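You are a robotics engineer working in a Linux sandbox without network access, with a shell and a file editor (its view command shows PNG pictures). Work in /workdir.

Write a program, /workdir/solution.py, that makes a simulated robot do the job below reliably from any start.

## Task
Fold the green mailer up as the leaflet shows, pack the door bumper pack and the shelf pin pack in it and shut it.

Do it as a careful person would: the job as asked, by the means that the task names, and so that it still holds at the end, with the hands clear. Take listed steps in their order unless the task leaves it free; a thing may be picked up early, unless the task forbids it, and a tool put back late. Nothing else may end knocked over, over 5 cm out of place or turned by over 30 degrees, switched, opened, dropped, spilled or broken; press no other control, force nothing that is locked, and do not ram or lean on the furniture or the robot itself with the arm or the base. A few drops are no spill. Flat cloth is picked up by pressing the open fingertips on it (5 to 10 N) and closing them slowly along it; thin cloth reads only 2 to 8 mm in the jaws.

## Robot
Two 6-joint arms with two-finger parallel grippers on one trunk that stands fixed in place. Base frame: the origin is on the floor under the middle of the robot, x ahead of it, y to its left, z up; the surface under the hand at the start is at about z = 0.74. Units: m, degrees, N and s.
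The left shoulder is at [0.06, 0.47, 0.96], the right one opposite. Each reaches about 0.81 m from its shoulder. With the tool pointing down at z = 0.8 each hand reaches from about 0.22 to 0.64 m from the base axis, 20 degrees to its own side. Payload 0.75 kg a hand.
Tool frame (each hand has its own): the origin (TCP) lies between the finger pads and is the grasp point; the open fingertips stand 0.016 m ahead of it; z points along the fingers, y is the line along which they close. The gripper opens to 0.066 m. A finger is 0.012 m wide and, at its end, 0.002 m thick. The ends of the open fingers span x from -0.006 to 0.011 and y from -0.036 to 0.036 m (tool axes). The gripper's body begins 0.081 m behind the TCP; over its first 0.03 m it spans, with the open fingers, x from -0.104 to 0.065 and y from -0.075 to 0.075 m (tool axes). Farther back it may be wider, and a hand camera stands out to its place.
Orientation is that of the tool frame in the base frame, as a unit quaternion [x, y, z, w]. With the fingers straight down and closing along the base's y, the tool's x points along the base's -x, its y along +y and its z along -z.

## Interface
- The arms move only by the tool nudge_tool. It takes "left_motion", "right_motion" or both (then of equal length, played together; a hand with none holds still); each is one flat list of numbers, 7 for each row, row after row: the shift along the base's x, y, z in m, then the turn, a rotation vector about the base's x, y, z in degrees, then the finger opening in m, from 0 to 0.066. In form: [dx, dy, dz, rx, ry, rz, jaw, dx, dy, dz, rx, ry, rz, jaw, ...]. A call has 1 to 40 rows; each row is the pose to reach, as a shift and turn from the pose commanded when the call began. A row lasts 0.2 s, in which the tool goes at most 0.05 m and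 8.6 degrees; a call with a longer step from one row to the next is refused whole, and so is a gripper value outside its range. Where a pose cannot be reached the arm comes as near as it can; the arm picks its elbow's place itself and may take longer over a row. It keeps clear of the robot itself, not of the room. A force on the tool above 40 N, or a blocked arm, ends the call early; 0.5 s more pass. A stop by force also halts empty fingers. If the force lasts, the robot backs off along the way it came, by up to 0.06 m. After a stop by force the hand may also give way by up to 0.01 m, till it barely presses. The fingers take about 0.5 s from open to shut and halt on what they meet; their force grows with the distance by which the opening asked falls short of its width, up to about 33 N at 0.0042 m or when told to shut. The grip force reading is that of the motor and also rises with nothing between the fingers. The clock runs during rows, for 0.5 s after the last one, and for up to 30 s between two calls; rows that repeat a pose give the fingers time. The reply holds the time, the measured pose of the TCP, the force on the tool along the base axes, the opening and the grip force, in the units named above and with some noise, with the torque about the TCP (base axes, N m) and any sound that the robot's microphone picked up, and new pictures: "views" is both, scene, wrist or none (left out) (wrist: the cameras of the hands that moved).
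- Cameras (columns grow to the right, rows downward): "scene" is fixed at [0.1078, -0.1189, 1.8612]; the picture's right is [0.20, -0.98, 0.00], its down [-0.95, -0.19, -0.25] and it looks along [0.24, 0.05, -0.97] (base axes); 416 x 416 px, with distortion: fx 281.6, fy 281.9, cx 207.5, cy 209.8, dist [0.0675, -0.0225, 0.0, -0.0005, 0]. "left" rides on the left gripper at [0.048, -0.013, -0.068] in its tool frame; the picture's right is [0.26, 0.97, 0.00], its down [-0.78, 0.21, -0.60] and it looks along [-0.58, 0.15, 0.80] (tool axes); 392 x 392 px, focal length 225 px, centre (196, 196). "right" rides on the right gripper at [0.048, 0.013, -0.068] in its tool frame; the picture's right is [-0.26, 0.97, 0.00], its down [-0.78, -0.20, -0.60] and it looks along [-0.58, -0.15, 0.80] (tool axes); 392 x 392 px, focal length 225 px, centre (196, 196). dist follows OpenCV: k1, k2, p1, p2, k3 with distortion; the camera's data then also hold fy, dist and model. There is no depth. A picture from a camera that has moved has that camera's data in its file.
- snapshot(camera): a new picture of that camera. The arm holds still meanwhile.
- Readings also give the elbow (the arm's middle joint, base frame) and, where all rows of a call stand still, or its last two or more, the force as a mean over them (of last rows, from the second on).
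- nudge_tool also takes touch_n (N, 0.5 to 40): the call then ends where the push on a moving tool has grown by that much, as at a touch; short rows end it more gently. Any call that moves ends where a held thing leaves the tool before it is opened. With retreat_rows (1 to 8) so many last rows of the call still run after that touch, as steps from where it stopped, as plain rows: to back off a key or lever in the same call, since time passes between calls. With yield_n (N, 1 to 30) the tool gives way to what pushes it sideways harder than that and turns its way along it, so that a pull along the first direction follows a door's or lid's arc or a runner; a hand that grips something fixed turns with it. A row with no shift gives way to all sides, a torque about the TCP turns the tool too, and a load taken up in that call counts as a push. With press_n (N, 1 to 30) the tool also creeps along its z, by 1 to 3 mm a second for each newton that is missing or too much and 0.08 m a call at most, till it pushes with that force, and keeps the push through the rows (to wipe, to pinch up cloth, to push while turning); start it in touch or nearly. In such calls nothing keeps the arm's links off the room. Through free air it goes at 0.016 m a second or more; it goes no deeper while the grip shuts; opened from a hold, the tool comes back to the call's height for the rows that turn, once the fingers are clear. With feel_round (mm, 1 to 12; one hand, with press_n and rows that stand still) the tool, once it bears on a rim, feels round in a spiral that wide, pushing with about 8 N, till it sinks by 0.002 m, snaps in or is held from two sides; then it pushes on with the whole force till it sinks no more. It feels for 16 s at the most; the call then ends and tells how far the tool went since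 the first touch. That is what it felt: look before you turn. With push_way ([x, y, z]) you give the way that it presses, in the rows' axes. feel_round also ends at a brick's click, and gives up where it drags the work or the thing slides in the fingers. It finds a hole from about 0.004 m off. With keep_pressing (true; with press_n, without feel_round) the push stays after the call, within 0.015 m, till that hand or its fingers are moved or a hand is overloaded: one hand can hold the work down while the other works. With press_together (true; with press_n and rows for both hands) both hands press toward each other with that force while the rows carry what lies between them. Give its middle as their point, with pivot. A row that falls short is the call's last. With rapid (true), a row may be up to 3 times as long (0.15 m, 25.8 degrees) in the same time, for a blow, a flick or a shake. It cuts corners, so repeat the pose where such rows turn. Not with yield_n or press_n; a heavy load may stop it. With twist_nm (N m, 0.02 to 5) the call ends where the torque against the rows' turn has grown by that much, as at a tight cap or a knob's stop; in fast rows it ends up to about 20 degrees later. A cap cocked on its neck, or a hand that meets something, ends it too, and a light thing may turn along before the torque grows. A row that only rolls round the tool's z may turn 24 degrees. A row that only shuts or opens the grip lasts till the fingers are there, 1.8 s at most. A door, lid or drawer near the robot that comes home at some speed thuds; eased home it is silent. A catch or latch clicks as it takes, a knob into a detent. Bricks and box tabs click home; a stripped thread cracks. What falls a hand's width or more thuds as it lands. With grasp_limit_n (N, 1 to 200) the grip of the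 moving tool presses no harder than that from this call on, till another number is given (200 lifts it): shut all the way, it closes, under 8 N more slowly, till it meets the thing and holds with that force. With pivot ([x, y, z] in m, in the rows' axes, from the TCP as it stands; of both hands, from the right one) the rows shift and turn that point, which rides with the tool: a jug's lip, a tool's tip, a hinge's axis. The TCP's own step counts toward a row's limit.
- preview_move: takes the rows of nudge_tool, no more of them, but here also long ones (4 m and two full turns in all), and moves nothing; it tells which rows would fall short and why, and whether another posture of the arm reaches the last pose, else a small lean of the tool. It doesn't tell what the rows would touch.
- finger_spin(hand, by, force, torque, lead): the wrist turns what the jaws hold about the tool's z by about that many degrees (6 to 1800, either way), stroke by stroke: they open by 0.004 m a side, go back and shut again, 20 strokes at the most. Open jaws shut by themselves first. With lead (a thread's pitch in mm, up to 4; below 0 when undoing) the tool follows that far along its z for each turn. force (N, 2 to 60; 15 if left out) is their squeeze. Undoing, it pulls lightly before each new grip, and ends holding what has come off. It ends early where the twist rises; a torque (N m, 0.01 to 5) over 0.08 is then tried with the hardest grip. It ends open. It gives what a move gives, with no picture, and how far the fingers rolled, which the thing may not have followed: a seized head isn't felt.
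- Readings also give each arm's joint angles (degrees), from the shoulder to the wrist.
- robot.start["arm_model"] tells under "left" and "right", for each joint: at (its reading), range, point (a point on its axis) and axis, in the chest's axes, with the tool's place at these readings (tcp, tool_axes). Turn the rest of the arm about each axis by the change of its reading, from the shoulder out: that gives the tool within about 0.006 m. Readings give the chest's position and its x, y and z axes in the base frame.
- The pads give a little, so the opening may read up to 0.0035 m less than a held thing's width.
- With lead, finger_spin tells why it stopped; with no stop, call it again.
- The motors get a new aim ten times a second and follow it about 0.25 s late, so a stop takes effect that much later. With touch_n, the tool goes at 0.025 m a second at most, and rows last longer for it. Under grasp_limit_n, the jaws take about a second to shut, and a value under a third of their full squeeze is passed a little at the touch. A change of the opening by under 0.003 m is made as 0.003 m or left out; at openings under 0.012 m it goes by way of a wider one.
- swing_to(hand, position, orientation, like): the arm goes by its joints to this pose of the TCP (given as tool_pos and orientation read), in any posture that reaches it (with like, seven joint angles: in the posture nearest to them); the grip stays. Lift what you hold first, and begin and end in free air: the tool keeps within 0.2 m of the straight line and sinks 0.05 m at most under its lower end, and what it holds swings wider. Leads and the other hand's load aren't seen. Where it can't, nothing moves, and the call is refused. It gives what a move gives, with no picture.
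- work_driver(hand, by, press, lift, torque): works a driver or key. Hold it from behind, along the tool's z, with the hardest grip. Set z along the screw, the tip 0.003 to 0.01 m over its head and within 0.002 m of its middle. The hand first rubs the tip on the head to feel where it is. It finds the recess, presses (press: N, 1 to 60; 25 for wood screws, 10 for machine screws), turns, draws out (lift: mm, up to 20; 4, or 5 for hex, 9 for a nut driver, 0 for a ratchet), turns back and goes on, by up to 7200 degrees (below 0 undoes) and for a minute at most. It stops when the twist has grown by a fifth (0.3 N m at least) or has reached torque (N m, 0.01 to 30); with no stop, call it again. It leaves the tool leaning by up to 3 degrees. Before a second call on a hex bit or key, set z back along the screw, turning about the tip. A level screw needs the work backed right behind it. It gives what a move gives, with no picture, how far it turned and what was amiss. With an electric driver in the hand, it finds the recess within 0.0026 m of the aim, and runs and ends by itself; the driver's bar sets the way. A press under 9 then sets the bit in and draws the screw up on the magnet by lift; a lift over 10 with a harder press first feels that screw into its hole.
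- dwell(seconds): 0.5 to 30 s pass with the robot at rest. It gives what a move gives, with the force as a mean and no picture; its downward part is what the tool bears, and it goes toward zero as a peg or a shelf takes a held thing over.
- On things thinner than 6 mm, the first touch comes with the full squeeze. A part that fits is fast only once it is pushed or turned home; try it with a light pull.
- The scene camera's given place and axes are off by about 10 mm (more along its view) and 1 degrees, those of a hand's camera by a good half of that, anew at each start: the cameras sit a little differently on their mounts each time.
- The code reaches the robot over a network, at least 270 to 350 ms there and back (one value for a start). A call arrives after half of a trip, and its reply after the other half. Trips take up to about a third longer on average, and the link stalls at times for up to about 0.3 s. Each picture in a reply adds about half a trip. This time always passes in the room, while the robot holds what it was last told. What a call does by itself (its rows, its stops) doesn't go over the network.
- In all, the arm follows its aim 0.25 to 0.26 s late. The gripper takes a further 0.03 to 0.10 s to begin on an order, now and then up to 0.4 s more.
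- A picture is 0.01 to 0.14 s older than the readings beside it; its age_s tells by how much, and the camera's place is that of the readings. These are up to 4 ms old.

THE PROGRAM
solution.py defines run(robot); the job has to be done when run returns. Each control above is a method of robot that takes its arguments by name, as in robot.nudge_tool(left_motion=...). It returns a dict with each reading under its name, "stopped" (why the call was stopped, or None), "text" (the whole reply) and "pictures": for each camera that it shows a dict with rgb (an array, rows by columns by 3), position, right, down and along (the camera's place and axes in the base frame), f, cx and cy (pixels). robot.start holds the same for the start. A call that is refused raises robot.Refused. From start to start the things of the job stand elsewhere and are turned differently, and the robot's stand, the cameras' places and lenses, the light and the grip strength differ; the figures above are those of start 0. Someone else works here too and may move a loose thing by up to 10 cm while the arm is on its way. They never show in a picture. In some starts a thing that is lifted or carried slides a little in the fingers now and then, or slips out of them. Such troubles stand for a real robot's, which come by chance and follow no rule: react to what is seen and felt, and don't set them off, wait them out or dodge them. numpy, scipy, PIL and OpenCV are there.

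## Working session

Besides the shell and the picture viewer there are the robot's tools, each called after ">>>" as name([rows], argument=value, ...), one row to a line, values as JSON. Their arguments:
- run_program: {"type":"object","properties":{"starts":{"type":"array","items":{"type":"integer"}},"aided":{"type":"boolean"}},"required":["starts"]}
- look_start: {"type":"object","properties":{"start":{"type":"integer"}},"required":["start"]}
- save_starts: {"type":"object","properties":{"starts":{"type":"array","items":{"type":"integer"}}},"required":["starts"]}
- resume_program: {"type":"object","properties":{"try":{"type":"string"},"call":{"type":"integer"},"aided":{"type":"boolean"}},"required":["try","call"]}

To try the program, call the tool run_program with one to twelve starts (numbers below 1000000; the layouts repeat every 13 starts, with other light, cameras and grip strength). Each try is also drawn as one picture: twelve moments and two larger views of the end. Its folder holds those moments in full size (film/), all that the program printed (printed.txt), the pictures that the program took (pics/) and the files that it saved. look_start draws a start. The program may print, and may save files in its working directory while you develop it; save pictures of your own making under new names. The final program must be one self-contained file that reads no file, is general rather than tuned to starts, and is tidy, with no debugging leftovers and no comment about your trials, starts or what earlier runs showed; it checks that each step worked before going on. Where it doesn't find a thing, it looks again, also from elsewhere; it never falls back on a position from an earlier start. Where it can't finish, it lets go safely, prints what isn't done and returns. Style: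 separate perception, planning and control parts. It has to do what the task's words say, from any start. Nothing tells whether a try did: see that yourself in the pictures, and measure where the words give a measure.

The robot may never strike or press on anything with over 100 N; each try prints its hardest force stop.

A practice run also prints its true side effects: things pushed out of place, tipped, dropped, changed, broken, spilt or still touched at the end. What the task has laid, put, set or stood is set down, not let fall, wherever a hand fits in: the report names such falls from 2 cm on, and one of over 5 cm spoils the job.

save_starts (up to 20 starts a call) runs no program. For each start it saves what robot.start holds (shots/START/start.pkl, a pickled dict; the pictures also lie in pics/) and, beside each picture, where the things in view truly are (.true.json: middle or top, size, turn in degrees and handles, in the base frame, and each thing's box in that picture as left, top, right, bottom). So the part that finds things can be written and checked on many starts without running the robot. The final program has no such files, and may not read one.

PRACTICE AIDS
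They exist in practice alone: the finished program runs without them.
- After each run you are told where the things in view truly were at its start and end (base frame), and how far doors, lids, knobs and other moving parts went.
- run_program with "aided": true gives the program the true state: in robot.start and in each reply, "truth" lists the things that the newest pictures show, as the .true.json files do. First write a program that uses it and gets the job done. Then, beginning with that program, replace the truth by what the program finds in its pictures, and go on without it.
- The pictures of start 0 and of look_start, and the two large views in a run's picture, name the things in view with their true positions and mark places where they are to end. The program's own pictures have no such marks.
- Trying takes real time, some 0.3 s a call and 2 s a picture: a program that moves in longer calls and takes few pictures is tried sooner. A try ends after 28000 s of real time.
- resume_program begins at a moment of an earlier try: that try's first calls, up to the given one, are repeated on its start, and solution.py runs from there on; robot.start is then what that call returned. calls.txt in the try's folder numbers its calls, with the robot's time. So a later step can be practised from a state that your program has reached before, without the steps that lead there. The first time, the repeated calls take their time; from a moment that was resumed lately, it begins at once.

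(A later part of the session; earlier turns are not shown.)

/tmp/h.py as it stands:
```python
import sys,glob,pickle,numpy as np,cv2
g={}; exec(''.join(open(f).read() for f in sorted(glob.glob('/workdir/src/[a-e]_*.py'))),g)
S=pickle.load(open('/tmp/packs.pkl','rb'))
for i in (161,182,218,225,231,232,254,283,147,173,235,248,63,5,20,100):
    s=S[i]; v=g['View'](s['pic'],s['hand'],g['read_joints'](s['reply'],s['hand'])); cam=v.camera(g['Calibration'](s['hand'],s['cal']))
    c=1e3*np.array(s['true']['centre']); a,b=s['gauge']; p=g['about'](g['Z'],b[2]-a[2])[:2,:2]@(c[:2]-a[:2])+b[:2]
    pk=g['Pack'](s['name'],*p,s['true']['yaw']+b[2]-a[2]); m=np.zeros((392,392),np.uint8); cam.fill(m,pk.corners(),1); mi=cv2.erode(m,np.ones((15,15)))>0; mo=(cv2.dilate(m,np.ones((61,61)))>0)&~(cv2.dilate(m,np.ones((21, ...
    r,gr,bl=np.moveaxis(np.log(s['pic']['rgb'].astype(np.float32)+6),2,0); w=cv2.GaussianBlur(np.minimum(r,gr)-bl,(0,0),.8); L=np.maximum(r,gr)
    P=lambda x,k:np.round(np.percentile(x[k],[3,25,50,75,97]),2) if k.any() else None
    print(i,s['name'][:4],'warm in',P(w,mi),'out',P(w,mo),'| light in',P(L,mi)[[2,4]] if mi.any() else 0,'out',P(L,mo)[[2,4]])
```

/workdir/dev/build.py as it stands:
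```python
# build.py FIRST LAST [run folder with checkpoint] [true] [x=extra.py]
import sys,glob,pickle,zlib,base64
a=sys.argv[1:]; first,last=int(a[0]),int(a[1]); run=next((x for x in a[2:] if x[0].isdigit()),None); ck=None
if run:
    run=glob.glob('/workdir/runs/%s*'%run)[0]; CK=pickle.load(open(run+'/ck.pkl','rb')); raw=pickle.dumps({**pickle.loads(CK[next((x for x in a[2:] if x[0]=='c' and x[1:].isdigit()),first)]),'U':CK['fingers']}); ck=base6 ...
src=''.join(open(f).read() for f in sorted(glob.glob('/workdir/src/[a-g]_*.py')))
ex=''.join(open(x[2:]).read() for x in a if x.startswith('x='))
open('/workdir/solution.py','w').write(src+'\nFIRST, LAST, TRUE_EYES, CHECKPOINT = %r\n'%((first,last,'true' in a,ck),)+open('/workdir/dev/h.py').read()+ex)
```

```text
truly, at the start (base frame, m): green mailer middle [0.278, -0.066, 0.741], turned -101.0 degrees; door bumper pack middle [0.35, -0.409, 0.749], turned -67.0 degrees; green mailer inside top [0.282, -0.067, 0.743], turned -101.0 degrees; shelf pin pack middle [0.407, 0.286, 0.749], turned 27.0 degrees; green mailer right back ear middle [0.345, -0.211, 0.741], turned to 0.0 degrees (shut 90.0, open 0.0); green mailer right lid wing middle [0.442, -0.217, 0.741], turned to 0.0 degrees (shut 90.0, open 0.0); green mailer right outer wall middle [0.251, -0.198, 0.741], turned to 0.0 degrees (shut 90.0, open 0.0); green mailer right wall top middle [0.244, -0.232, 0.741], turned to 0.0 degrees (shut 90.0, open 0.0); green mailer right inner wall middle [0.238, -0.266, 0.741], turned to 0.0 degrees (shut 90.0, open 0.0); green mailer back wall middle [0.372, -0.085, 0.741], turned to -0.0 degrees (shut 90.0, open 0.0); green mailer lid middle [0.464, -0.103, 0.741], turned to -0.0 degrees (shut 90.0, open 0.0);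 green mailer left wall top middle [0.312, 0.101, 0.741], turned to 0.0 degrees (shut 90.0, open 0.0); green mailer left outer wall middle [0.305, 0.066, 0.741], turned to 0.0 degrees (shut 90.0, open 0.0); green mailer left inner wall middle [0.318, 0.134, 0.741], turned to 0.0 degrees (shut 90.0, open 0.0); green mailer left back ear middle [0.396, 0.041, 0.741], turned to 0.0 degrees (shut 90.0, open 0.0); green mailer left front ear middle [0.211, 0.079, 0.741], turned to -0.0 degrees (shut 90.0, open 0.0)
truly, at the end (base frame, m): green mailer left wall top middle [0.345, 0.098, 0.805], turned to 82.2 degrees (shut 90.0, open 0.0); green mailer right wall top middle [0.365, -0.101, 0.805], turned to 77.7 degrees (shut 90.0, open 0.0); green mailer left lid wing middle [0.346, 0.089, 0.779], turned to 91.9 degrees (shut 90.0, open 0.0); green mailer left outer wall middle [0.345, 0.101, 0.773], turned to 89.6 degrees (shut 90.0, open 0.0); green mailer left inner wall middle [0.346, 0.094, 0.774], turned to 97.1 degrees (shut 90.0, open 0.0); green mailer right lid wing middle [0.364, -0.093, 0.779], turned to 91.6 degrees (shut 90.0, open 0.0); green mailer right inner wall middle [0.364, -0.098, 0.775], turned to 101.5 degrees (shut 90.0, open 0.0); green mailer right outer wall middle [0.365, -0.105, 0.773], turned to 89.7 degrees (shut 90.0, open 0.0); green mailer lid middle [0.355, -0.002, 0.802], turned to 91.1 degrees (shut 90.0, open 0.0); green mailer front wall middle [0.291, -0.008, 0.773], turned to 89.3 degrees (shut 90.0, open 0.0); green mailer tuck flap middle [0.294, -0.008, 0.772], turned to 88.5 degrees (shut 90.0, open 0.0); green mailer back wall middle [0.418, 0.005, 0.773], turned to 91.1 degrees (shut 90.0, open 0.0)
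truly, parts that move: green mailer right back ear turns from 90 (shut) to 0 (open) degrees: 0 at the start, -53.6 to 151.4 on the way, 89.6 at the end; green mailer right lid wing turns from 90 (shut) to 0 (open) degrees: 0 at the start, 0 to 155 on the way, 91.6 at the end; green mailer right outer wall turns from 90 (shut) to 0 (open) degrees: 0 at the start, -0.2 to 90.5 on the way, 89.7 at the end; green mailer right wall top turns from 90 (shut) to 0 (open) degrees: 0 at the start, -0.3 to 79.7 on the way, 77.7 at the end; green mailer right inner wall turns from 90 (shut) to 0 (open) degrees: 0 at the start, 0 to 118.6 on the way, 101.5 at the end; green mailer back wall turns from 90 (shut) to 0 (open) degrees: -0 at the start, -0 to 102.5 on the way, 91.1 at the end; green mailer lid turns from 90 (shut) to 0 (open) degrees: -0 at the start, -67.2 to 91.1 on the way, 91.1 at the end; green mailer left wall top turns from 90 (shut) to 0 (open) degrees: 0 at the start, 0 to 98.1 on the way, 82.2 at the end
The mailer is folded, packed and shut.

start 126: the program ran to its end; ended at 1554 s after 478 calls; force stops 0; side effects: none; picture: runs/077_start126/film.png
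truly, at the start (base frame, m): green mailer middle [0.32, 0.009, 0.741], turned -112.0 degrees; door bumper pack middle [0.571, -0.246, 0.749], turned -29.0 degrees; green mailer inside top [0.324, 0.008, 0.743], turned -112.0 degrees; shelf pin pack middle [0.293, 0.286, 0.749], turned 86.0 degrees; green mailer left wall top middle [0.384, 0.167, 0.741], turned to 0.0 degrees (shut 90.0, open 0.0); green mailer left inner wall middle [0.397, 0.198, 0.741], turned to 0.0 degrees (shut 90.0, open 0.0); green mailer left outer wall middle [0.371, 0.134, 0.741], turned to 0.0 degrees (shut 90.0, open 0.0); green mailer left front ear middle [0.281, 0.164, 0.741], turned to -0.0 degrees (shut 90.0, open 0.0); green mailer left back ear middle [0.456, 0.093, 0.741], turned to 0.0 degrees (shut 90.0, open 0.0); green mailer front wall middle [0.232, 0.045, 0.741], turned to 0.0 degrees (shut 90.0, open 0.0); green mailer back wall middle [0.409, -0.027, 0.741], turned to -0.0 degrees (shut 90.0, open 0.0); green mailer left lid wing middle [0.54, 0.045, 0.741], turned to 0.0 degrees (shut 90.0, open 0.0); green mailer lid middle [0.496, -0.062, 0.741], turned to -0.0 degrees (shut 90.0, open 0.0); green mailer right outer wall middle [0.27, -0.116, 0.741], turned to 0.0 degrees (shut 90.0, open 0.0); green mailer right front ear middle [0.185, -0.075, 0.741], turned to -0.0 degrees (shut 90.0, open 0.0); green mailer right back ear middle [0.359, -0.145, 0.741], turned to 0.0 degrees (shut 90.0, open 0.0)
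truly, at the end (base frame, m): green mailer right wall top middle [0.354, -0.105, 0.805], turned to 83.3 degrees (shut 90.0, open 0.0); green mailer left wall top middle [0.333, 0.095, 0.805], turned to 83.5 degrees (shut 90.0, open 0.0); green mailer left lid wing middle [0.334, 0.086, 0.779], turned to 92.3 degrees (shut 90.0, open 0.0); green mailer right lid wing middle [0.353, -0.096, 0.779], turned to 91.7 degrees (shut 90.0, open 0.0); green mailer left outer wall middle [0.333, 0.098, 0.773], turned to 89.6 degrees (shut 90.0, open 0.0); green mailer left inner wall middle [0.334, 0.091, 0.774], turned to 95.8 degrees (shut 90.0, open 0.0); green mailer right outer wall middle [0.354, -0.108, 0.773], turned to 89.6 degrees (shut 90.0, open 0.0); green mailer right inner wall middle [0.354, -0.101, 0.774], turned to 96.0 degrees (shut 90.0, open 0.0); green mailer lid middle [0.344, -0.005, 0.802], turned to 90.9 degrees (shut 90.0, open 0.0); green mailer front wall middle [0.28, -0.012, 0.773], turned to 89.2 degrees (shut 90.0, open 0.0); green mailer tuck flap middle [0.283, -0.011, 0.772], turned to 88.7 degrees (shut 90.0, open 0.0); green mailer back wall middle [0.407, 0.002, 0.773], turned to 91.2 degrees (shut 90.0, open 0.0)
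truly, parts that move: green mailer left wall top turns from 90 (shut) to 0 (open) degrees: 0 at the start, 0 to 98.2 on the way, 83.5 at the end; green mailer left inner wall turns from 90 (shut) to 0 (open) degrees: 0 at the start, 0 to 112.8 on the way, 95.8 at the end; green mailer left outer wall turns from 90 (shut) to 0 (open) degrees: 0 at the start, 0 to 90.6 on the way, 89.6 at the end; green mailer left front ear turns from 90 (shut) to 0 (open) degrees: -0 at the start, -40.5 to 149.6 on the way, 89.6 at the end; green mailer left back ear turns from 90 (shut) to 0 (open) degrees: 0 at the start, -48.4 to 150 on the way, 89.6 at the end; green mailer front wall turns from 90 (shut) to 0 (open) degrees: 0 at the start, 0 to 149.9 on the way, 89.2 at the end; green mailer back wall turns from 90 (shut) to 0 (open) degrees: -0 at the start, -0 to 103.8 on the way, 91.2 at the end; green mailer left lid wing turns from 90 (shut) to 0 (open) degrees: 0 at the start, -10.5 to 156.1 on the way, 92.3 at the end
Backing off, as the shelf pin pack is not between the fingers
Backing off, as the shelf pin pack is not between the fingers
The mailer is folded, packed and shut.

start 127: the program ran to its end; ended at 1416 s after 435 calls; force stops 0; side effects: none; picture: runs/077_start127/film.png
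truly, at the start (base frame, m): green mailer middle [0.31, 0.055, 0.741], turned -121.0 degrees; door bumper pack middle [0.472, -0.249, 0.749], turned 162.0 degrees; green mailer inside top [0.313, 0.053, 0.743], turned -121.0 degrees; shelf pin pack middle [0.41, 0.408, 0.749], turned 9.0 degrees; green mailer right back ear middle [0.325, -0.103, 0.741], turned to 0.0 degrees (shut 90.0, open 0.0); green mailer left wall top middle [0.397, 0.201, 0.741], turned to 0.0 degrees (shut 90.0, open 0.0); green mailer left outer wall middle [0.379, 0.171, 0.741], turned to 0.0 degrees (shut 90.0, open 0.0); green mailer left inner wall middle [0.414, 0.231, 0.741], turned to 0.0 degrees (shut 90.0, open 0.0); green mailer left front ear middle [0.295, 0.214, 0.741], turned to -0.0 degrees (shut 90.0, open 0.0); green mailer back wall middle [0.392, 0.006, 0.741], turned to -0.0 degrees (shut 90.0, open 0.0); green mailer right lid wing middle [0.415, -0.142, 0.741], turned to 0.0 degrees (shut 90.0, open 0.0); green mailer right outer wall middle [0.241, -0.061, 0.741], turned to 0.0 degrees (shut 90.0, open 0.0); green mailer right wall top middle [0.223, -0.091, 0.741], turned to 0.0 degrees (shut 90.0, open 0.0); green mailer lid middle [0.473, -0.042, 0.741], turned to -0.0 degrees (shut 90.0, open 0.0); green mailer left back ear middle [0.457, 0.118, 0.741], turned to 0.0 degrees (shut 90.0, open 0.0); green mailer right inner wall middle [0.205, -0.12, 0.741], turned to 0.0 degrees (shut 90.0, open 0.0)
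truly, at the end (base frame, m): green mailer middle [0.359, -0.006, 0.741], turned -86.0 degrees; green mailer left wall top middle [0.352, 0.094, 0.805], turned to 80.9 degrees (shut 90.0, open 0.0); green mailer right wall top middle [0.366, -0.106, 0.805], turned to 78.5 degrees (shut 90.0, open 0.0); green mailer left lid wing middle [0.352, 0.084, 0.779], turned to 94.0 degrees (shut 90.0, open 0.0); green mailer left outer wall middle [0.351, 0.097, 0.773], turned to 89.6 degrees (shut 90.0, open 0.0); green mailer right lid wing middle [0.365, -0.097, 0.779], turned to 92.3 degrees (shut 90.0, open 0.0); green mailer left inner wall middle [0.352, 0.09, 0.775], turned to 98.4 degrees (shut 90.0, open 0.0); green mailer right outer wall middle [0.366, -0.109, 0.773], turned to 89.7 degrees (shut 90.0, open 0.0); green mailer right inner wall middle [0.366, -0.102, 0.775], turned to 100.7 degrees (shut 90.0, open 0.0); green mailer lid middle [0.359, -0.006, 0.802], turned to 91.0 degrees (shut 90.0, open 0.0); green mailer front wall middle [0.295, -0.011, 0.773], turned to 89.3 degrees (shut 90.0, open 0.0); green mailer tuck flap middle [0.298, -0.01, 0.772], turned to 88.6 degrees (shut 90.0, open 0.0); green mailer back wall middle [0.422, -0.001, 0.773], turned to 91.1 degrees (shut 90.0, open 0.0)
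truly, parts that move: green mailer right back ear turns from 90 (shut) to 0 (open) degrees: 0 at the start, -41.2 to 151 on the way, 89.6 at the end; green mailer left wall top turns from 90 (shut) to 0 (open) degrees: 0 at the start, -0.3 to 98 on the way, 80.9 at the end; green mailer left outer wall turns from 90 (shut) to 0 (open) degrees: 0 at the start, 0 to 90.7 on the way, 89.6 at the end; green mailer left inner wall turns from 90 (shut) to 0 (open) degrees: 0 at the start, 0 to 112.3 on the way, 98.4 at the end; green mailer left front ear turns from 90 (shut) to 0 (open) degrees: -0 at the start, -50.7 to 151.8 on the way, 89.6 at the end; green mailer back wall turns from 90 (shut) to 0 (open) degrees: -0 at the start, -0 to 102.2 on the way, 91.1 at the end; green mailer right lid wing turns from 90 (shut) to 0 (open) degrees: 0 at the start, 0 to 156.2 on the way, 92.3 at the end; green mailer right outer wall turns from 90 (shut) to 0 (open) degrees: 0 at the start, -0.7 to 90.5 on the way, 89.7 at the end
The mailer is folded, packed and shut.

start 128: the program ran to its end; ended at 1525 s after 468 calls; force stops 0; side effects: none; picture: runs/077_start128/film.png
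truly, at the start (base frame, m): green mailer middle [0.31, 0.031, 0.741], turned -73.0 degrees; door bumper pack middle [0.371, -0.308, 0.749], turned -1.0 degrees; green mailer inside top [0.313, 0.032, 0.743], turned -73.0 degrees; shelf pin pack middle [0.35, 0.303, 0.749], turned 130.0 degrees; green mailer left back ear middle [0.361, 0.182, 0.741], turned to 0.0 degrees (shut 90.0, open 0.0); green mailer left lid wing middle [0.457, 0.198, 0.741], turned to 0.0 degrees (shut 90.0, open 0.0); green mailer left outer wall middle [0.269, 0.159, 0.741], turned to 0.0 degrees (shut 90.0, open 0.0); green mailer left wall top middle [0.259, 0.193, 0.741], turned to 0.0 degrees (shut 90.0, open 0.0); green mailer left inner wall middle [0.249, 0.225, 0.741], turned to 0.0 degrees (shut 90.0, open 0.0); green mailer back wall middle [0.401, 0.059, 0.741], turned to -0.0 degrees (shut 90.0, open 0.0); green mailer lid middle [0.49, 0.087, 0.741], turned to -0.0 degrees (shut 90.0, open 0.0); green mailer right wall top middle [0.36, -0.131, 0.741], turned to 0.0 degrees (shut 90.0, open 0.0); green mailer left front ear middle [0.181, 0.125, 0.741], turned to -0.0 degrees (shut 90.0, open 0.0); green mailer right inner wall middle [0.371, -0.164, 0.741], turned to 0.0 degrees (shut 90.0, open 0.0); green mailer right outer wall middle [0.35, -0.098, 0.741], turned to 0.0 degrees (shut 90.0, open 0.0); green mailer right front ear middle [0.258, -0.12, 0.741], turned to -0.0 degrees (shut 90.0, open 0.0)
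truly, at the end (base frame, m): green mailer left wall top middle [0.344, 0.093, 0.805], turned to 81.4 degrees (shut 90.0, open 0.0); green mailer right wall top middle [0.362, -0.106, 0.805], turned to 78.8 degrees (shut 90.0, open 0.0); green mailer left lid wing middle [0.345, 0.084, 0.779], turned to 93.7 degrees (shut 90.0, open 0.0); green mailer left outer wall middle [0.343, 0.097, 0.773], turned to 89.6 degrees (shut 90.0, open 0.0); green mailer left inner wall middle [0.344, 0.09, 0.774], turned to 97.9 degrees (shut 90.0, open 0.0); green mailer right lid wing middle [0.362, -0.098, 0.779], turned to 91.0 degrees (shut 90.0, open 0.0); green mailer right outer wall middle [0.362, -0.11, 0.773], turned to 89.7 degrees (shut 90.0, open 0.0); green mailer right inner wall middle [0.362, -0.102, 0.775], turned to 100.5 degrees (shut 90.0, open 0.0); green mailer lid middle [0.354, -0.006, 0.802], turned to 91.4 degrees (shut 90.0, open 0.0); green mailer front wall middle [0.289, -0.012, 0.773], turned to 89.4 degrees (shut 90.0, open 0.0); green mailer tuck flap middle [0.292, -0.012, 0.772], turned to 88.1 degrees (shut 90.0, open 0.0); green mailer back wall middle [0.416, -0.001, 0.773], turned to 90.7 degrees (shut 90.0, open 0.0)
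truly, parts that move: green mailer left back ear turns from 90 (shut) to 0 (open) degrees: 0 at the start, -47.8 to 152 on the way, 89.6 at the end; green mailer left lid wing turns from 90 (shut) to 0 (open) degrees: 0 at the start, -10.8 to 158.6 on the way, 93.7 at the end; green mailer left outer wall turns from 90 (shut) to 0 (open) degrees: 0 at the start, 0 to 91.1 on the way, 89.6 at the end; green mailer left wall top turns from 90 (shut) to 0 (open) degrees: 0 at the start, -0.3 to 98 on the way, 81.4 at the end; green mailer left inner wall turns from 90 (shut) to 0 (open) degrees: 0 at the start, 0 to 113.7 on the way, 97.9 at the end; green mailer back wall turns from 90 (shut) to 0 (open) degrees: -0 at the start, -0 to 104.3 on the way, 90.7 at the end; green mailer lid turns from 90 (shut) to 0 (open) degrees: -0 at the start, -62.9 to 91.5 on the way, 91.4 at the end; green mailer right wall top turns from 90 (shut) to 0 (open) degrees: 0 at the start, -0.3 to 80.2 on the way, 78.8 at the end
Backing off, as the door bumper pack is no longer where it was
The mailer is folded, packed and shut.
```

```bash
cd /workdir
ls runs/077_start120 runs/077_start120/pics | head -20; ls runs/077_start120/pics | wc -l; cat runs/077_start120/printed.txt; awk 'NR>=225' runs/077_start120/calls.txt | awk '{printf "%s:%s:%s ", $1, int($2), substr($4,1,2)}' | fold -w 200; ls runs/077_start120/pics | grep png | tr '\n' ' ' | cut -c1-1500
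```

```text
runs/077_start120:
calls.txt
film
film.png
pics
printed.txt
solution.py

runs/077_start120/pics:
000_left.json
000_left.png
000_right.json
000_right.png
000_scene.json
000_scene.png
003_left.json
003_left.png
004_right.json
004_right.png
007_left.json
152
Stopped, as it did not work in 5 tries. Not done: lock the right side wall; lock the left side wall; fold the tuck flap; fold the wings; put the packs in; shut the lid.
225:721:nu 226:724:nu 227:726:nu 228:726:sn 229:736:nu 230:737:nu 231:741:dw 232:744:nu 233:748:nu 234:755:nu 235:756:sn 236:756:sn 237:764:nu 238:766:nu 239:768:nu 240:771:nu 241:778:dw 242:781:nu 24
3:784:nu 244:786:nu 245:788:nu 246:792:nu 247:798:dw 248:801:nu 249:808:nu 250:808:sn 251:809:sn 252:818:nu 253:820:nu 254:822:nu 255:825:nu 256:831:nu 257:832:nu 258:834:nu 259:840:nu 260:844:nu 261:
847:nu 262:849:nu 263:851:nu 264:855:nu 265:860:nu 266:863:dw 267:868:nu 268:871:nu 269:874:nu 270:878:nu 271:881:nu 272:884:nu 273:887:nu 274:891:nu 275:895:nu 276:904:nu 277:905:nu 278:907:nu 279:91
0:nu 280:918:nu 281:919:sn 282:919:sn 283:929:nu 284:931:nu 285:933:nu 286:935:nu 287:944:nu 288:945:nu 289:947:nu 290:953:nu 291:957:nu 292:960:nu 293:962:nu 294:964:nu 295:968:nu 296:973:nu 297:976:
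dw 298:981:nu 299:985:nu 300:988:nu 301:991:nu 302:994:nu 303:998:nu 304:1001:nu 305:1004:nu 306:1007:nu 307:1011:nu 308:1014:nu 309:1017:nu 310:1020:nu 311:1024:nu 312:1027:nu 313:1030:nu 314:1035:nu
 315:1043:nu 316:1045:nu 317:1047:nu 318:1050:nu 319:1058:nu 320:1058:sn 321:1059:sn 322:1067:nu 323:1069:nu 324:1071:nu 325:1073:nu 326:1074:nu 327:1076:nu 328:1079:nu 329:1085:nu 330:1086:sn 331:108
6:sn 332:1094:nu 333:1096:nu 334:1098:nu 335:1101:nu 336:1108:dw 337:1111:nu 338:1118:nu 339:1118:sn 340:1119:sn 341:1128:nu 342:1130:nu 343:1132:nu 344:1134:nu 345:1143:nu 346:1144:nu 347:1146:nu 348
:1152:nu 349:1156:nu 350:1159:nu 351:1161:nu 352:1163:nu 353:1167:nu 354:1171:nu 355:1175:dw 356:1180:nu 357:1182:nu 358:1187:nu 359:1190:nu 360:1193:nu 361:1196:nu 362:1200:nu 363:1203:nu 364:1206:nu
 365:1209:nu 366:1213:nu 367:1217:nu 368:1226:nu 369:1227:nu 370:1229:nu 371:1232:nu 372:1240:nu 373:1240:sn 374:1241:sn 375:1249:nu 376:1251:nu 377:1253:nu 378:1255:nu 379:1256:nu 380:1258:nu 381:126
1:nu 382:1267:nu 383:1268:sn 384:1268:sn 385:1276:nu 386:1278:nu 387:1280:nu 388:1284:nu 389:1290:dw 390:1293:nu 391:1300:nu 392:1300:sn 393:1301:sn 394:1310:nu 395:1312:nu 396:1314:nu 397:1317:nu 398
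:1325:nu 399:1327:nu 400:1329:nu 401:1334:nu 402:1338:nu 403:1342:nu 404:1344:nu 405:1345:nu 406:1349:nu 407:1354:nu 408:1358:dw 409:1365:nu 410:1369:nu 411:1372:nu 412:1375:nu 413:1379:nu 414:1382:nu
 415:1385:nu 416:1388:nu 417:1392:nu 418:1395:nu 419:1398:nu 420:1401:nu 421:1405:nu 422:1408:nu 423:1411:nu 424:1414:nu 425:1419:nu 426:1427:nu 427:1429:nu 428:1431:nu 429:1434:nu 430:1442:nu 431:144
2:sn 432:1443:sn 433:1451:nu 434:1453:nu 435:1455:nu 436:1456:nu 437:1458:nu 438:1460:nu 439:1463:nu 440:1469:nu 441:1469:sn 442:1470:sn 443:1478:nu 444:1480:nu 445:1482:nu 446:1485:nu 447:1492:dw 448
:1495:nu 449:1502:nu 450:1502:sn 451:1502:sn 452:1512:nu 453:1514:nu 454:1516:nu 455:1518:nu 456:1527:nu 457:1528:nu 458:1530:nu 459:1536:nu 460:1539:nu 461:1543:nu 462:1545:nu 463:1547:nu 464:1550:nu
 465:1555:nu 466:1559:dw 467:1565:nu 468:1569:nu 469:1572:nu 470:1575:nu 471:1579:nu 472:1582:nu 473:1585:nu 474:1588:nu 475:1592:nu 476:1595:nu 477:1598:nu 478:1602:nu 479:1605:nu 480:1608:nu 481:161
1:nu 482:1615:nu 483:1619:nu 484:1628:nu 485:1629:nu 486:1631:nu 487:1634:nu 488:1642:nu 489:1642:sn 490:1643:sn 491:1647:nu 492:1648:nu 493:1650:nu 494:1651:nu 495:1653:nu 496:1655:nu 000_left.png 000_right.png 000_scene.png 003_left.png 004_right.png 007_left.png 008_right.png 012_left.png 013_right.png 017_left.png 018_right.png 021_left.png 022_right.png 026_left.png 027_right.png 030_left.png 031_right.png 034_left.png 035_right.png 039_left.png 040_right.png 044_left.png 046_left.png 061_left.png 062_right.png 074_left.png 075_right.png 085_right.png 094_right.png 101_right.png 111_left.png 112_right.png 123_left.png 124_right.png 133_left.png 140_left.png 167_left.png 168_right.png 178_left.png 179_right.png 203_left.png 204_right.png 229_left.png 230_right.png 240_left.png 246_left.png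 255_left.png 256_right.png 265_right.png 271_right.png 279_left.png 280_right.png 295_left.png 296_right.png 328_left.png 329_right.png 370_left.png 371_right.png 380_left.png 381_right.png 390_left.png 391_right.png 426_left.png 427_right.png 436_left.png 437_right.png 446_left.png 447_right.png 487_left.png 488_right.png 497_left.png 498_right.png 506_left.png 507_right.png 547_left.png 548_right.png 
```

View /workdir/runs/077_start120/film.png

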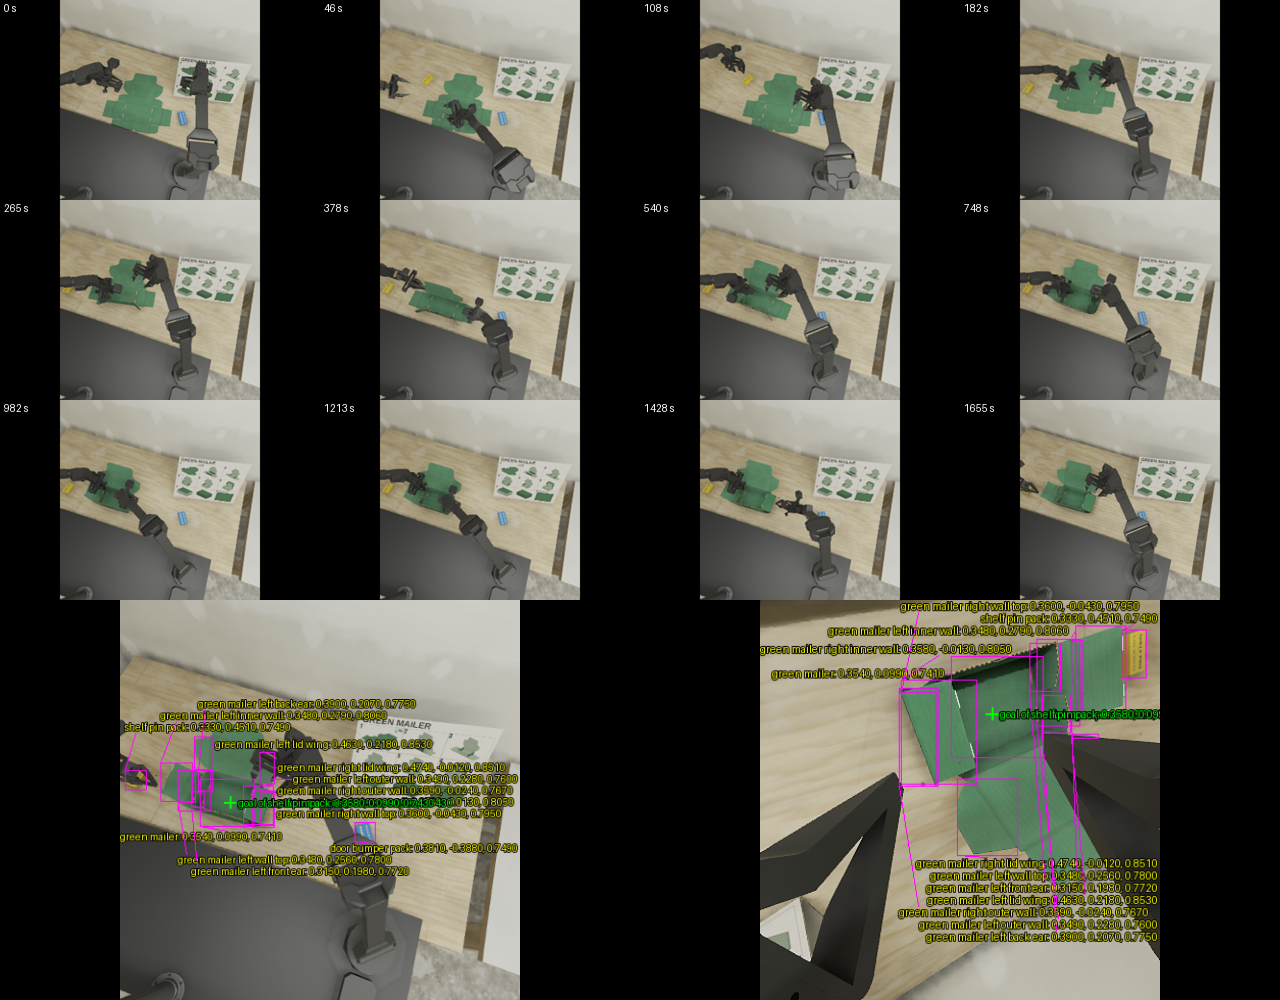

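```bash
cd /workdir; python3 dev/build.py 0 8
```

```text
(no output)
```

>>> run_program(starts=[120], aided=true)

```text
start 120: the program ran to its end; ended at 1027 s after 335 calls; force stops 0; side effects: none; picture: runs/078_start120/film.png
truly, at the start (base frame, m): green mailer middle [0.32, -0.081, 0.741], turned -81.0 degrees; door bumper pack middle [0.381, -0.388, 0.749], turned 30.0 degrees; green mailer inside top [0.324, -0.081, 0.743], turned -81.0 degrees; shelf pin pack middle [0.485, 0.216, 0.749], turned -20.0 degrees; green mailer left outer wall middle [0.298, 0.052, 0.741], turned to 0.0 degrees (shut 90.0, open 0.0); green mailer left back ear middle [0.392, 0.061, 0.741], turned to 0.0 degrees (shut 90.0, open 0.0); green mailer left wall top middle [0.293, 0.086, 0.741], turned to 0.0 degrees (shut 90.0, open 0.0); green mailer left inner wall middle [0.287, 0.12, 0.741], turned to 0.0 degrees (shut 90.0, open 0.0); mailer leaflet middle [0.655, -0.468, 0.873], turned -79.0 degrees; green mailer back wall middle [0.414, -0.066, 0.741], turned to -0.0 degrees (shut 90.0, open 0.0); green mailer left front ear middle [0.206, 0.031, 0.741], turned to -0.0 degrees (shut 90.0, open 0.0); green mailer left lid wing middle [0.49, 0.063, 0.741], turned to 0.0 degrees (shut 90.0, open 0.0); green mailer right inner wall middle [0.352, -0.283, 0.741], turned to 0.0 degrees (shut 90.0, open 0.0); green mailer front wall middle [0.226, -0.096, 0.741], turned to 0.0 degrees (shut 90.0, open 0.0); green mailer lid middle [0.507, -0.051, 0.741], turned to -0.0 degrees (shut 90.0, open 0.0); green mailer right wall top middle [0.347, -0.249, 0.741], turned to 0.0 degrees (shut 90.0, open 0.0)
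truly, at the end (base frame, m): green mailer middle [0.352, 0.081, 0.741], turned -89.0 degrees; door bumper pack middle [0.381, -0.388, 0.749], turned 30.0 degrees; green mailer inside top [0.356, 0.081, 0.743], turned -89.0 degrees; shelf pin pack middle [0.331, 0.451, 0.749], turned 1.0 degrees; green mailer right lid wing middle [0.453, -0.033, 0.857], turned to 0.1 degrees (shut 90.0, open 0.0); green mailer right wall top middle [0.353, -0.019, 0.805], turned to 78.8 degrees (shut 90.0, open 0.0); green mailer left wall top middle [0.351, 0.181, 0.805], turned to 81.8 degrees (shut 90.0, open 0.0); green mailer tuck flap middle [0.504, 0.083, 0.929], turned to -0.9 degrees (shut 90.0, open 0.0); green mailer left lid wing middle [0.448, 0.197, 0.859], turned to 8.8 degrees (shut 90.0, open 0.0); green mailer left front ear middle [0.315, 0.181, 0.772], turned to 89.6 degrees (shut 90.0, open 0.0); green mailer lid middle [0.451, 0.082, 0.856], turned to -36.0 degrees (shut 90.0, open 0.0); green mailer left outer wall middle [0.351, 0.185, 0.773], turned to 89.6 degrees (shut 90.0, open 0.0); green mailer right outer wall middle [0.353, -0.022, 0.773], turned to 89.7 degrees (shut 90.0, open 0.0); green mailer left inner wall middle [0.351, 0.178, 0.774], turned to 97.4 degrees (shut 90.0, open 0.0); green mailer right inner wall middle [0.353, -0.015, 0.775], turned to 100.4 degrees (shut 90.0, open 0.0); green mailer front wall middle [0.288, 0.081, 0.773], turned to 89.5 degrees (shut 90.0, open 0.0)
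truly, parts that move: green mailer left outer wall turns from 90 (shut) to 0 (open) degrees: 0 at the start, 0 to 91.4 on the way, 89.6 at the end; green mailer left back ear turns from 90 (shut) to 0 (open) degrees: 0 at the start, -46.2 to 151.3 on the way, 89.6 at the end; green mailer left wall top turns from 90 (shut) to 0 (open) degrees: 0 at the start, 0 to 98.3 on the way, 81.8 at the end; green mailer left inner wall turns from 90 (shut) to 0 (open) degrees: 0 at the start, 0 to 112.1 on the way, 97.4 at the end; green mailer back wall turns from 90 (shut) to 0 (open) degrees: -0 at the start, -0 to 103.1 on the way, 90.7 at the end; green mailer left front ear turns from 90 (shut) to 0 (open) degrees: -0 at the start, -39.2 to 147.8 on the way, 89.6 at the end; green mailer left lid wing turns from 90 (shut) to 0 (open) degrees: 0 at the start, -1.1 to 44.7 on the way, 8.8 at the end; green mailer right inner wall turns from 90 (shut) to 0 (open) degrees: 0 at the start, 0 to 118.2 on the way, 100.4 at the end
```

```bash
cd /workdir; python3 dev/o.py 078 5 8 n=60 w=210; for r in 077_start120 078_start120; do awk '{printf "%s:%s:%s ", $1, int($2), substr($4,1,2)}' runs/$r/calls.txt | cut -c1-1300 | tail -c 700; echo; done
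```

```text
# 078_start120
== 5 c136
146 S2 @361 80 -91.1 front=89 back=81 lid=-37 lfe=-20 lbe=-24 lw=11 rfe=-20 rbe=-22 | mf0.02 e-1.1 0.7 0.1
168 S2 @361 80 -91.1 front=85 back=78 lfe=88 lbe=89 | mf0.02 e-1.2 0.5 0.2
190 S2 @361 80 -91.1 back=74 rfe=91 rbe=89 | mf0.02 e-1.2 0.8 0.2
== 6 c190
199 S1 @361 80 -91.2 | mf0.01 e-1.7 0.4 0.0
205 S1 @361 80 -91.2 | mf0.01 e-1.4 0.4 0.0
211 S1 @361 80 -91.3 lo=2 | mf0.01 e-1.7 0.2 0.0
217 S1 @361 80 -91.3 | mf0.01 e-1.8 0.2 0.0
226 S2 @362 80 -91.1 lo=50 | mf0.02 e-1.3 0.5 0.2
234 S1 @362 80 -91.0 | mf0.01 e-0.8 0.0 0.3
240 S1 @361 81 -90.4 ro=5 | mf0.02 e-2.4 0.7 0.4 ro+5
248 S2 @362 81 -90.7 ro=47 rt=9 ri=9 | mf0.02 e-1.4 0.6 0.2
== 7 c248
263 S2 @362 82 -90.6 front=90 back=84 lo=47 li=2 | mf0.02 e-1.5 0.9 0.0
273 up @364 80 -90.6 front=90 back=84 lid=-37 lfe=87 lbe=89 lo=47 rfe=91 rbe=90 ro=90.4 rt=48 ri=41 | miss [ 3 1.2 -1.2] F [ 3.8 -2 2.9] op 61.6
282 over @364 82 -90.6 back=91 lw=9 ro=88.2 rt=77.9 ri=76.3 | miss [-0.8 0.9 3.8] F [ 4.8 -2.9 2.9] op 31.7
285 shut @363 81 -90.6 ro=90.3 rt=61.5 ri=118.2 | miss [ 0.5 0.1 -0.3] F [-5.8 2.7 -1.4] op 8.1
288 rock -5 @360 79 -90.3 rt=69.3 ri=110.8 | miss [ 3.2 -3.5 -12.7] F [-3.7 2.3 18.9] op 8.8
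290 rock 5 @360 79 -90.4 rt=73.5 ri=106.6 | miss [ 4.2 -3.6 -12.7] F [-0.3 0.4 19.6] op 8.8
292 rock -5 @360 78 -90.5 rt=75.7 ri=104.6 | miss [ 4 -4 -12.7] F [-5 3.2 17.8] op 8.8
294 rock 5 @360 78 -90.5 rt=78.8 ri=101.5 | miss [ 4.8 -4 -12.7] F [-1.7 1.9 22.6] op 8.8
sound 295  click, click
296 rock -5 @359 77 -90.4 | miss [ 4.7 -4.1 -13.5] F [-5.8 3.9 20.1] op 8.8
302 S2 @360 79 -89.4 back=91 | mf0.02 e-1.3 0.4 0.1
== 8 c302
313 up @362 78 -89.5 lfe=90 lo=90.4 lt=74.9 li=12 | miss [-2.9 2.2 -1.2] F [-3.3 -2.1 2.9] op 61.6
323 over @362 76 -89.5 lt=98.0 li=57 | miss [2 0.8 2 ] F [ 0.5 -1.3 2.2] op 31.7
326 shut @362 77 -90.0 lt=67.9 li=112.1 | miss [1 1 1.1] F [ 3.9 2.3 -2.4] op 8.3
sound 328  click, click
329 rock -5 @359 79 -89.7 lt=81.6 li=98.8 | miss [-1.6 -2 -5.7] F [ 3.2 2.9 19 ] op 9.1
335 S2 @357 81 -89.9 lid=-33 | mf0.02 e-2.1 0.6 0.1 back-2 lw+4
== end call 335 t 1026
5:199:nu 66:201:nu 67:204:nu 68:206:nu 69:208:nu 70:212:nu 71:213:nu 72:213:sn 73:215:nu 74:217:nu 75:220:nu 76:224:nu 77:225:nu 78:225:sn 79:233:nu 80:235:nu 81:237:nu 82:243:dw 83:245:nu 84:249:nu 85:255:nu 86:256:sn 87:256:sn 88:265:nu 89:267:nu 90:268:nu 91:270:nu 92:273:nu 93:275:nu 94:277:nu 95:284:nu 96:285:sn 97:285:sn 98:293:nu 99:295:nu 100:297:nu 101:300:nu 102:309:nu 103:311:nu 104:312:nu 105:313:sn 106:315:nu 107:317:nu 108:321:nu 109:324:nu 110:326:nu 111:326:sn 112:333:nu 113:336:nu 114:343:nu 115:344:nu 116:346:nu 117:349:nu 118:358:nu 119:359:nu 120:363:nu 121:371:nu 122:373:nu 123:375:nu 124:378:nu 125:381:nu 126:384:dw 127:386:nu 128:391:dw 129:395:nu 130:398:nu 131:401:n

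199:nu 66:201:nu 67:204:nu 68:208:nu 69:209:nu 70:209:sn 71:212:nu 72:214:nu 73:216:nu 74:220:nu 75:222:nu 76:222:sn 77:230:nu 78:232:nu 79:234:nu 80:240:dw 81:240:sn 82:243:nu 83:246:nu 84:253:nu 85:253:sn 86:254:sn 87:262:nu 88:264:nu 89:265:nu 90:267:nu 91:270:nu 92:272:nu 93:274:nu 94:281:nu 95:282:sn 96:282:sn 97:290:nu 98:292:nu 99:294:nu 100:297:nu 101:306:nu 102:308:nu 103:309:nu 104:310:sn 105:312:nu 106:314:nu 107:317:nu 108:321:nu 109:322:nu 110:322:sn 111:329:nu 112:332:nu 113:339:nu 114:341:nu 115:343:nu 116:345:nu 117:354:nu 118:355:nu 119:359:nu 120:368:nu 121:370:nu 122:372:nu 123:374:nu 124:377:nu 125:381:dw 126:383:nu 127:388:dw 128:388:sn 129:389:sn 130:392:nu 131:395:nu 
```

```bash
cd /workdir; python3 - <<'E'
import cv2,numpy as np
d='runs/077_start120/pics/'
ims=[]
for n in ('279_left','295_left','328_left','370_left','280_right','296_right','329_right','371_right'):
    im=cv2.imread(d+n+'.png')[::-1,::-1]
    im=im[110:350,110:350] if 'left' in n else im[110:350,40:280]
    im=cv2.resize(im,(400,400),interpolation=cv2.INTER_CUBIC); cv2.putText(im,n,(3,14),0,.5,(0,0,255),1); ims.append(im)
cv2.imwrite('v/m.png',np.vstack([np.hstack(ims[:4]),np.hstack(ims[4:])]))
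E
cat runs/077_start120/pics/295_left.json; ls runs/077_start120/film
```

```text
{"position": [0.2227, 0.2531, 1.0776], "right": [-0.3143, 0.8315, -0.4582], "down": [0.7252, 0.5217, 0.4494], "along": [0.6127, -0.191, -0.7669], "f": 225.2, "cx": 196.0, "cy": 196.0, "age_s": 0.028}00_0s.png
01_46s.png
02_108s.png
03_182s.png
04_265s.png
05_378s.png
06_540s.png
07_748s.png
08_982s.png
09_1213s.png
10_1428s.png
11_1655s.png
```

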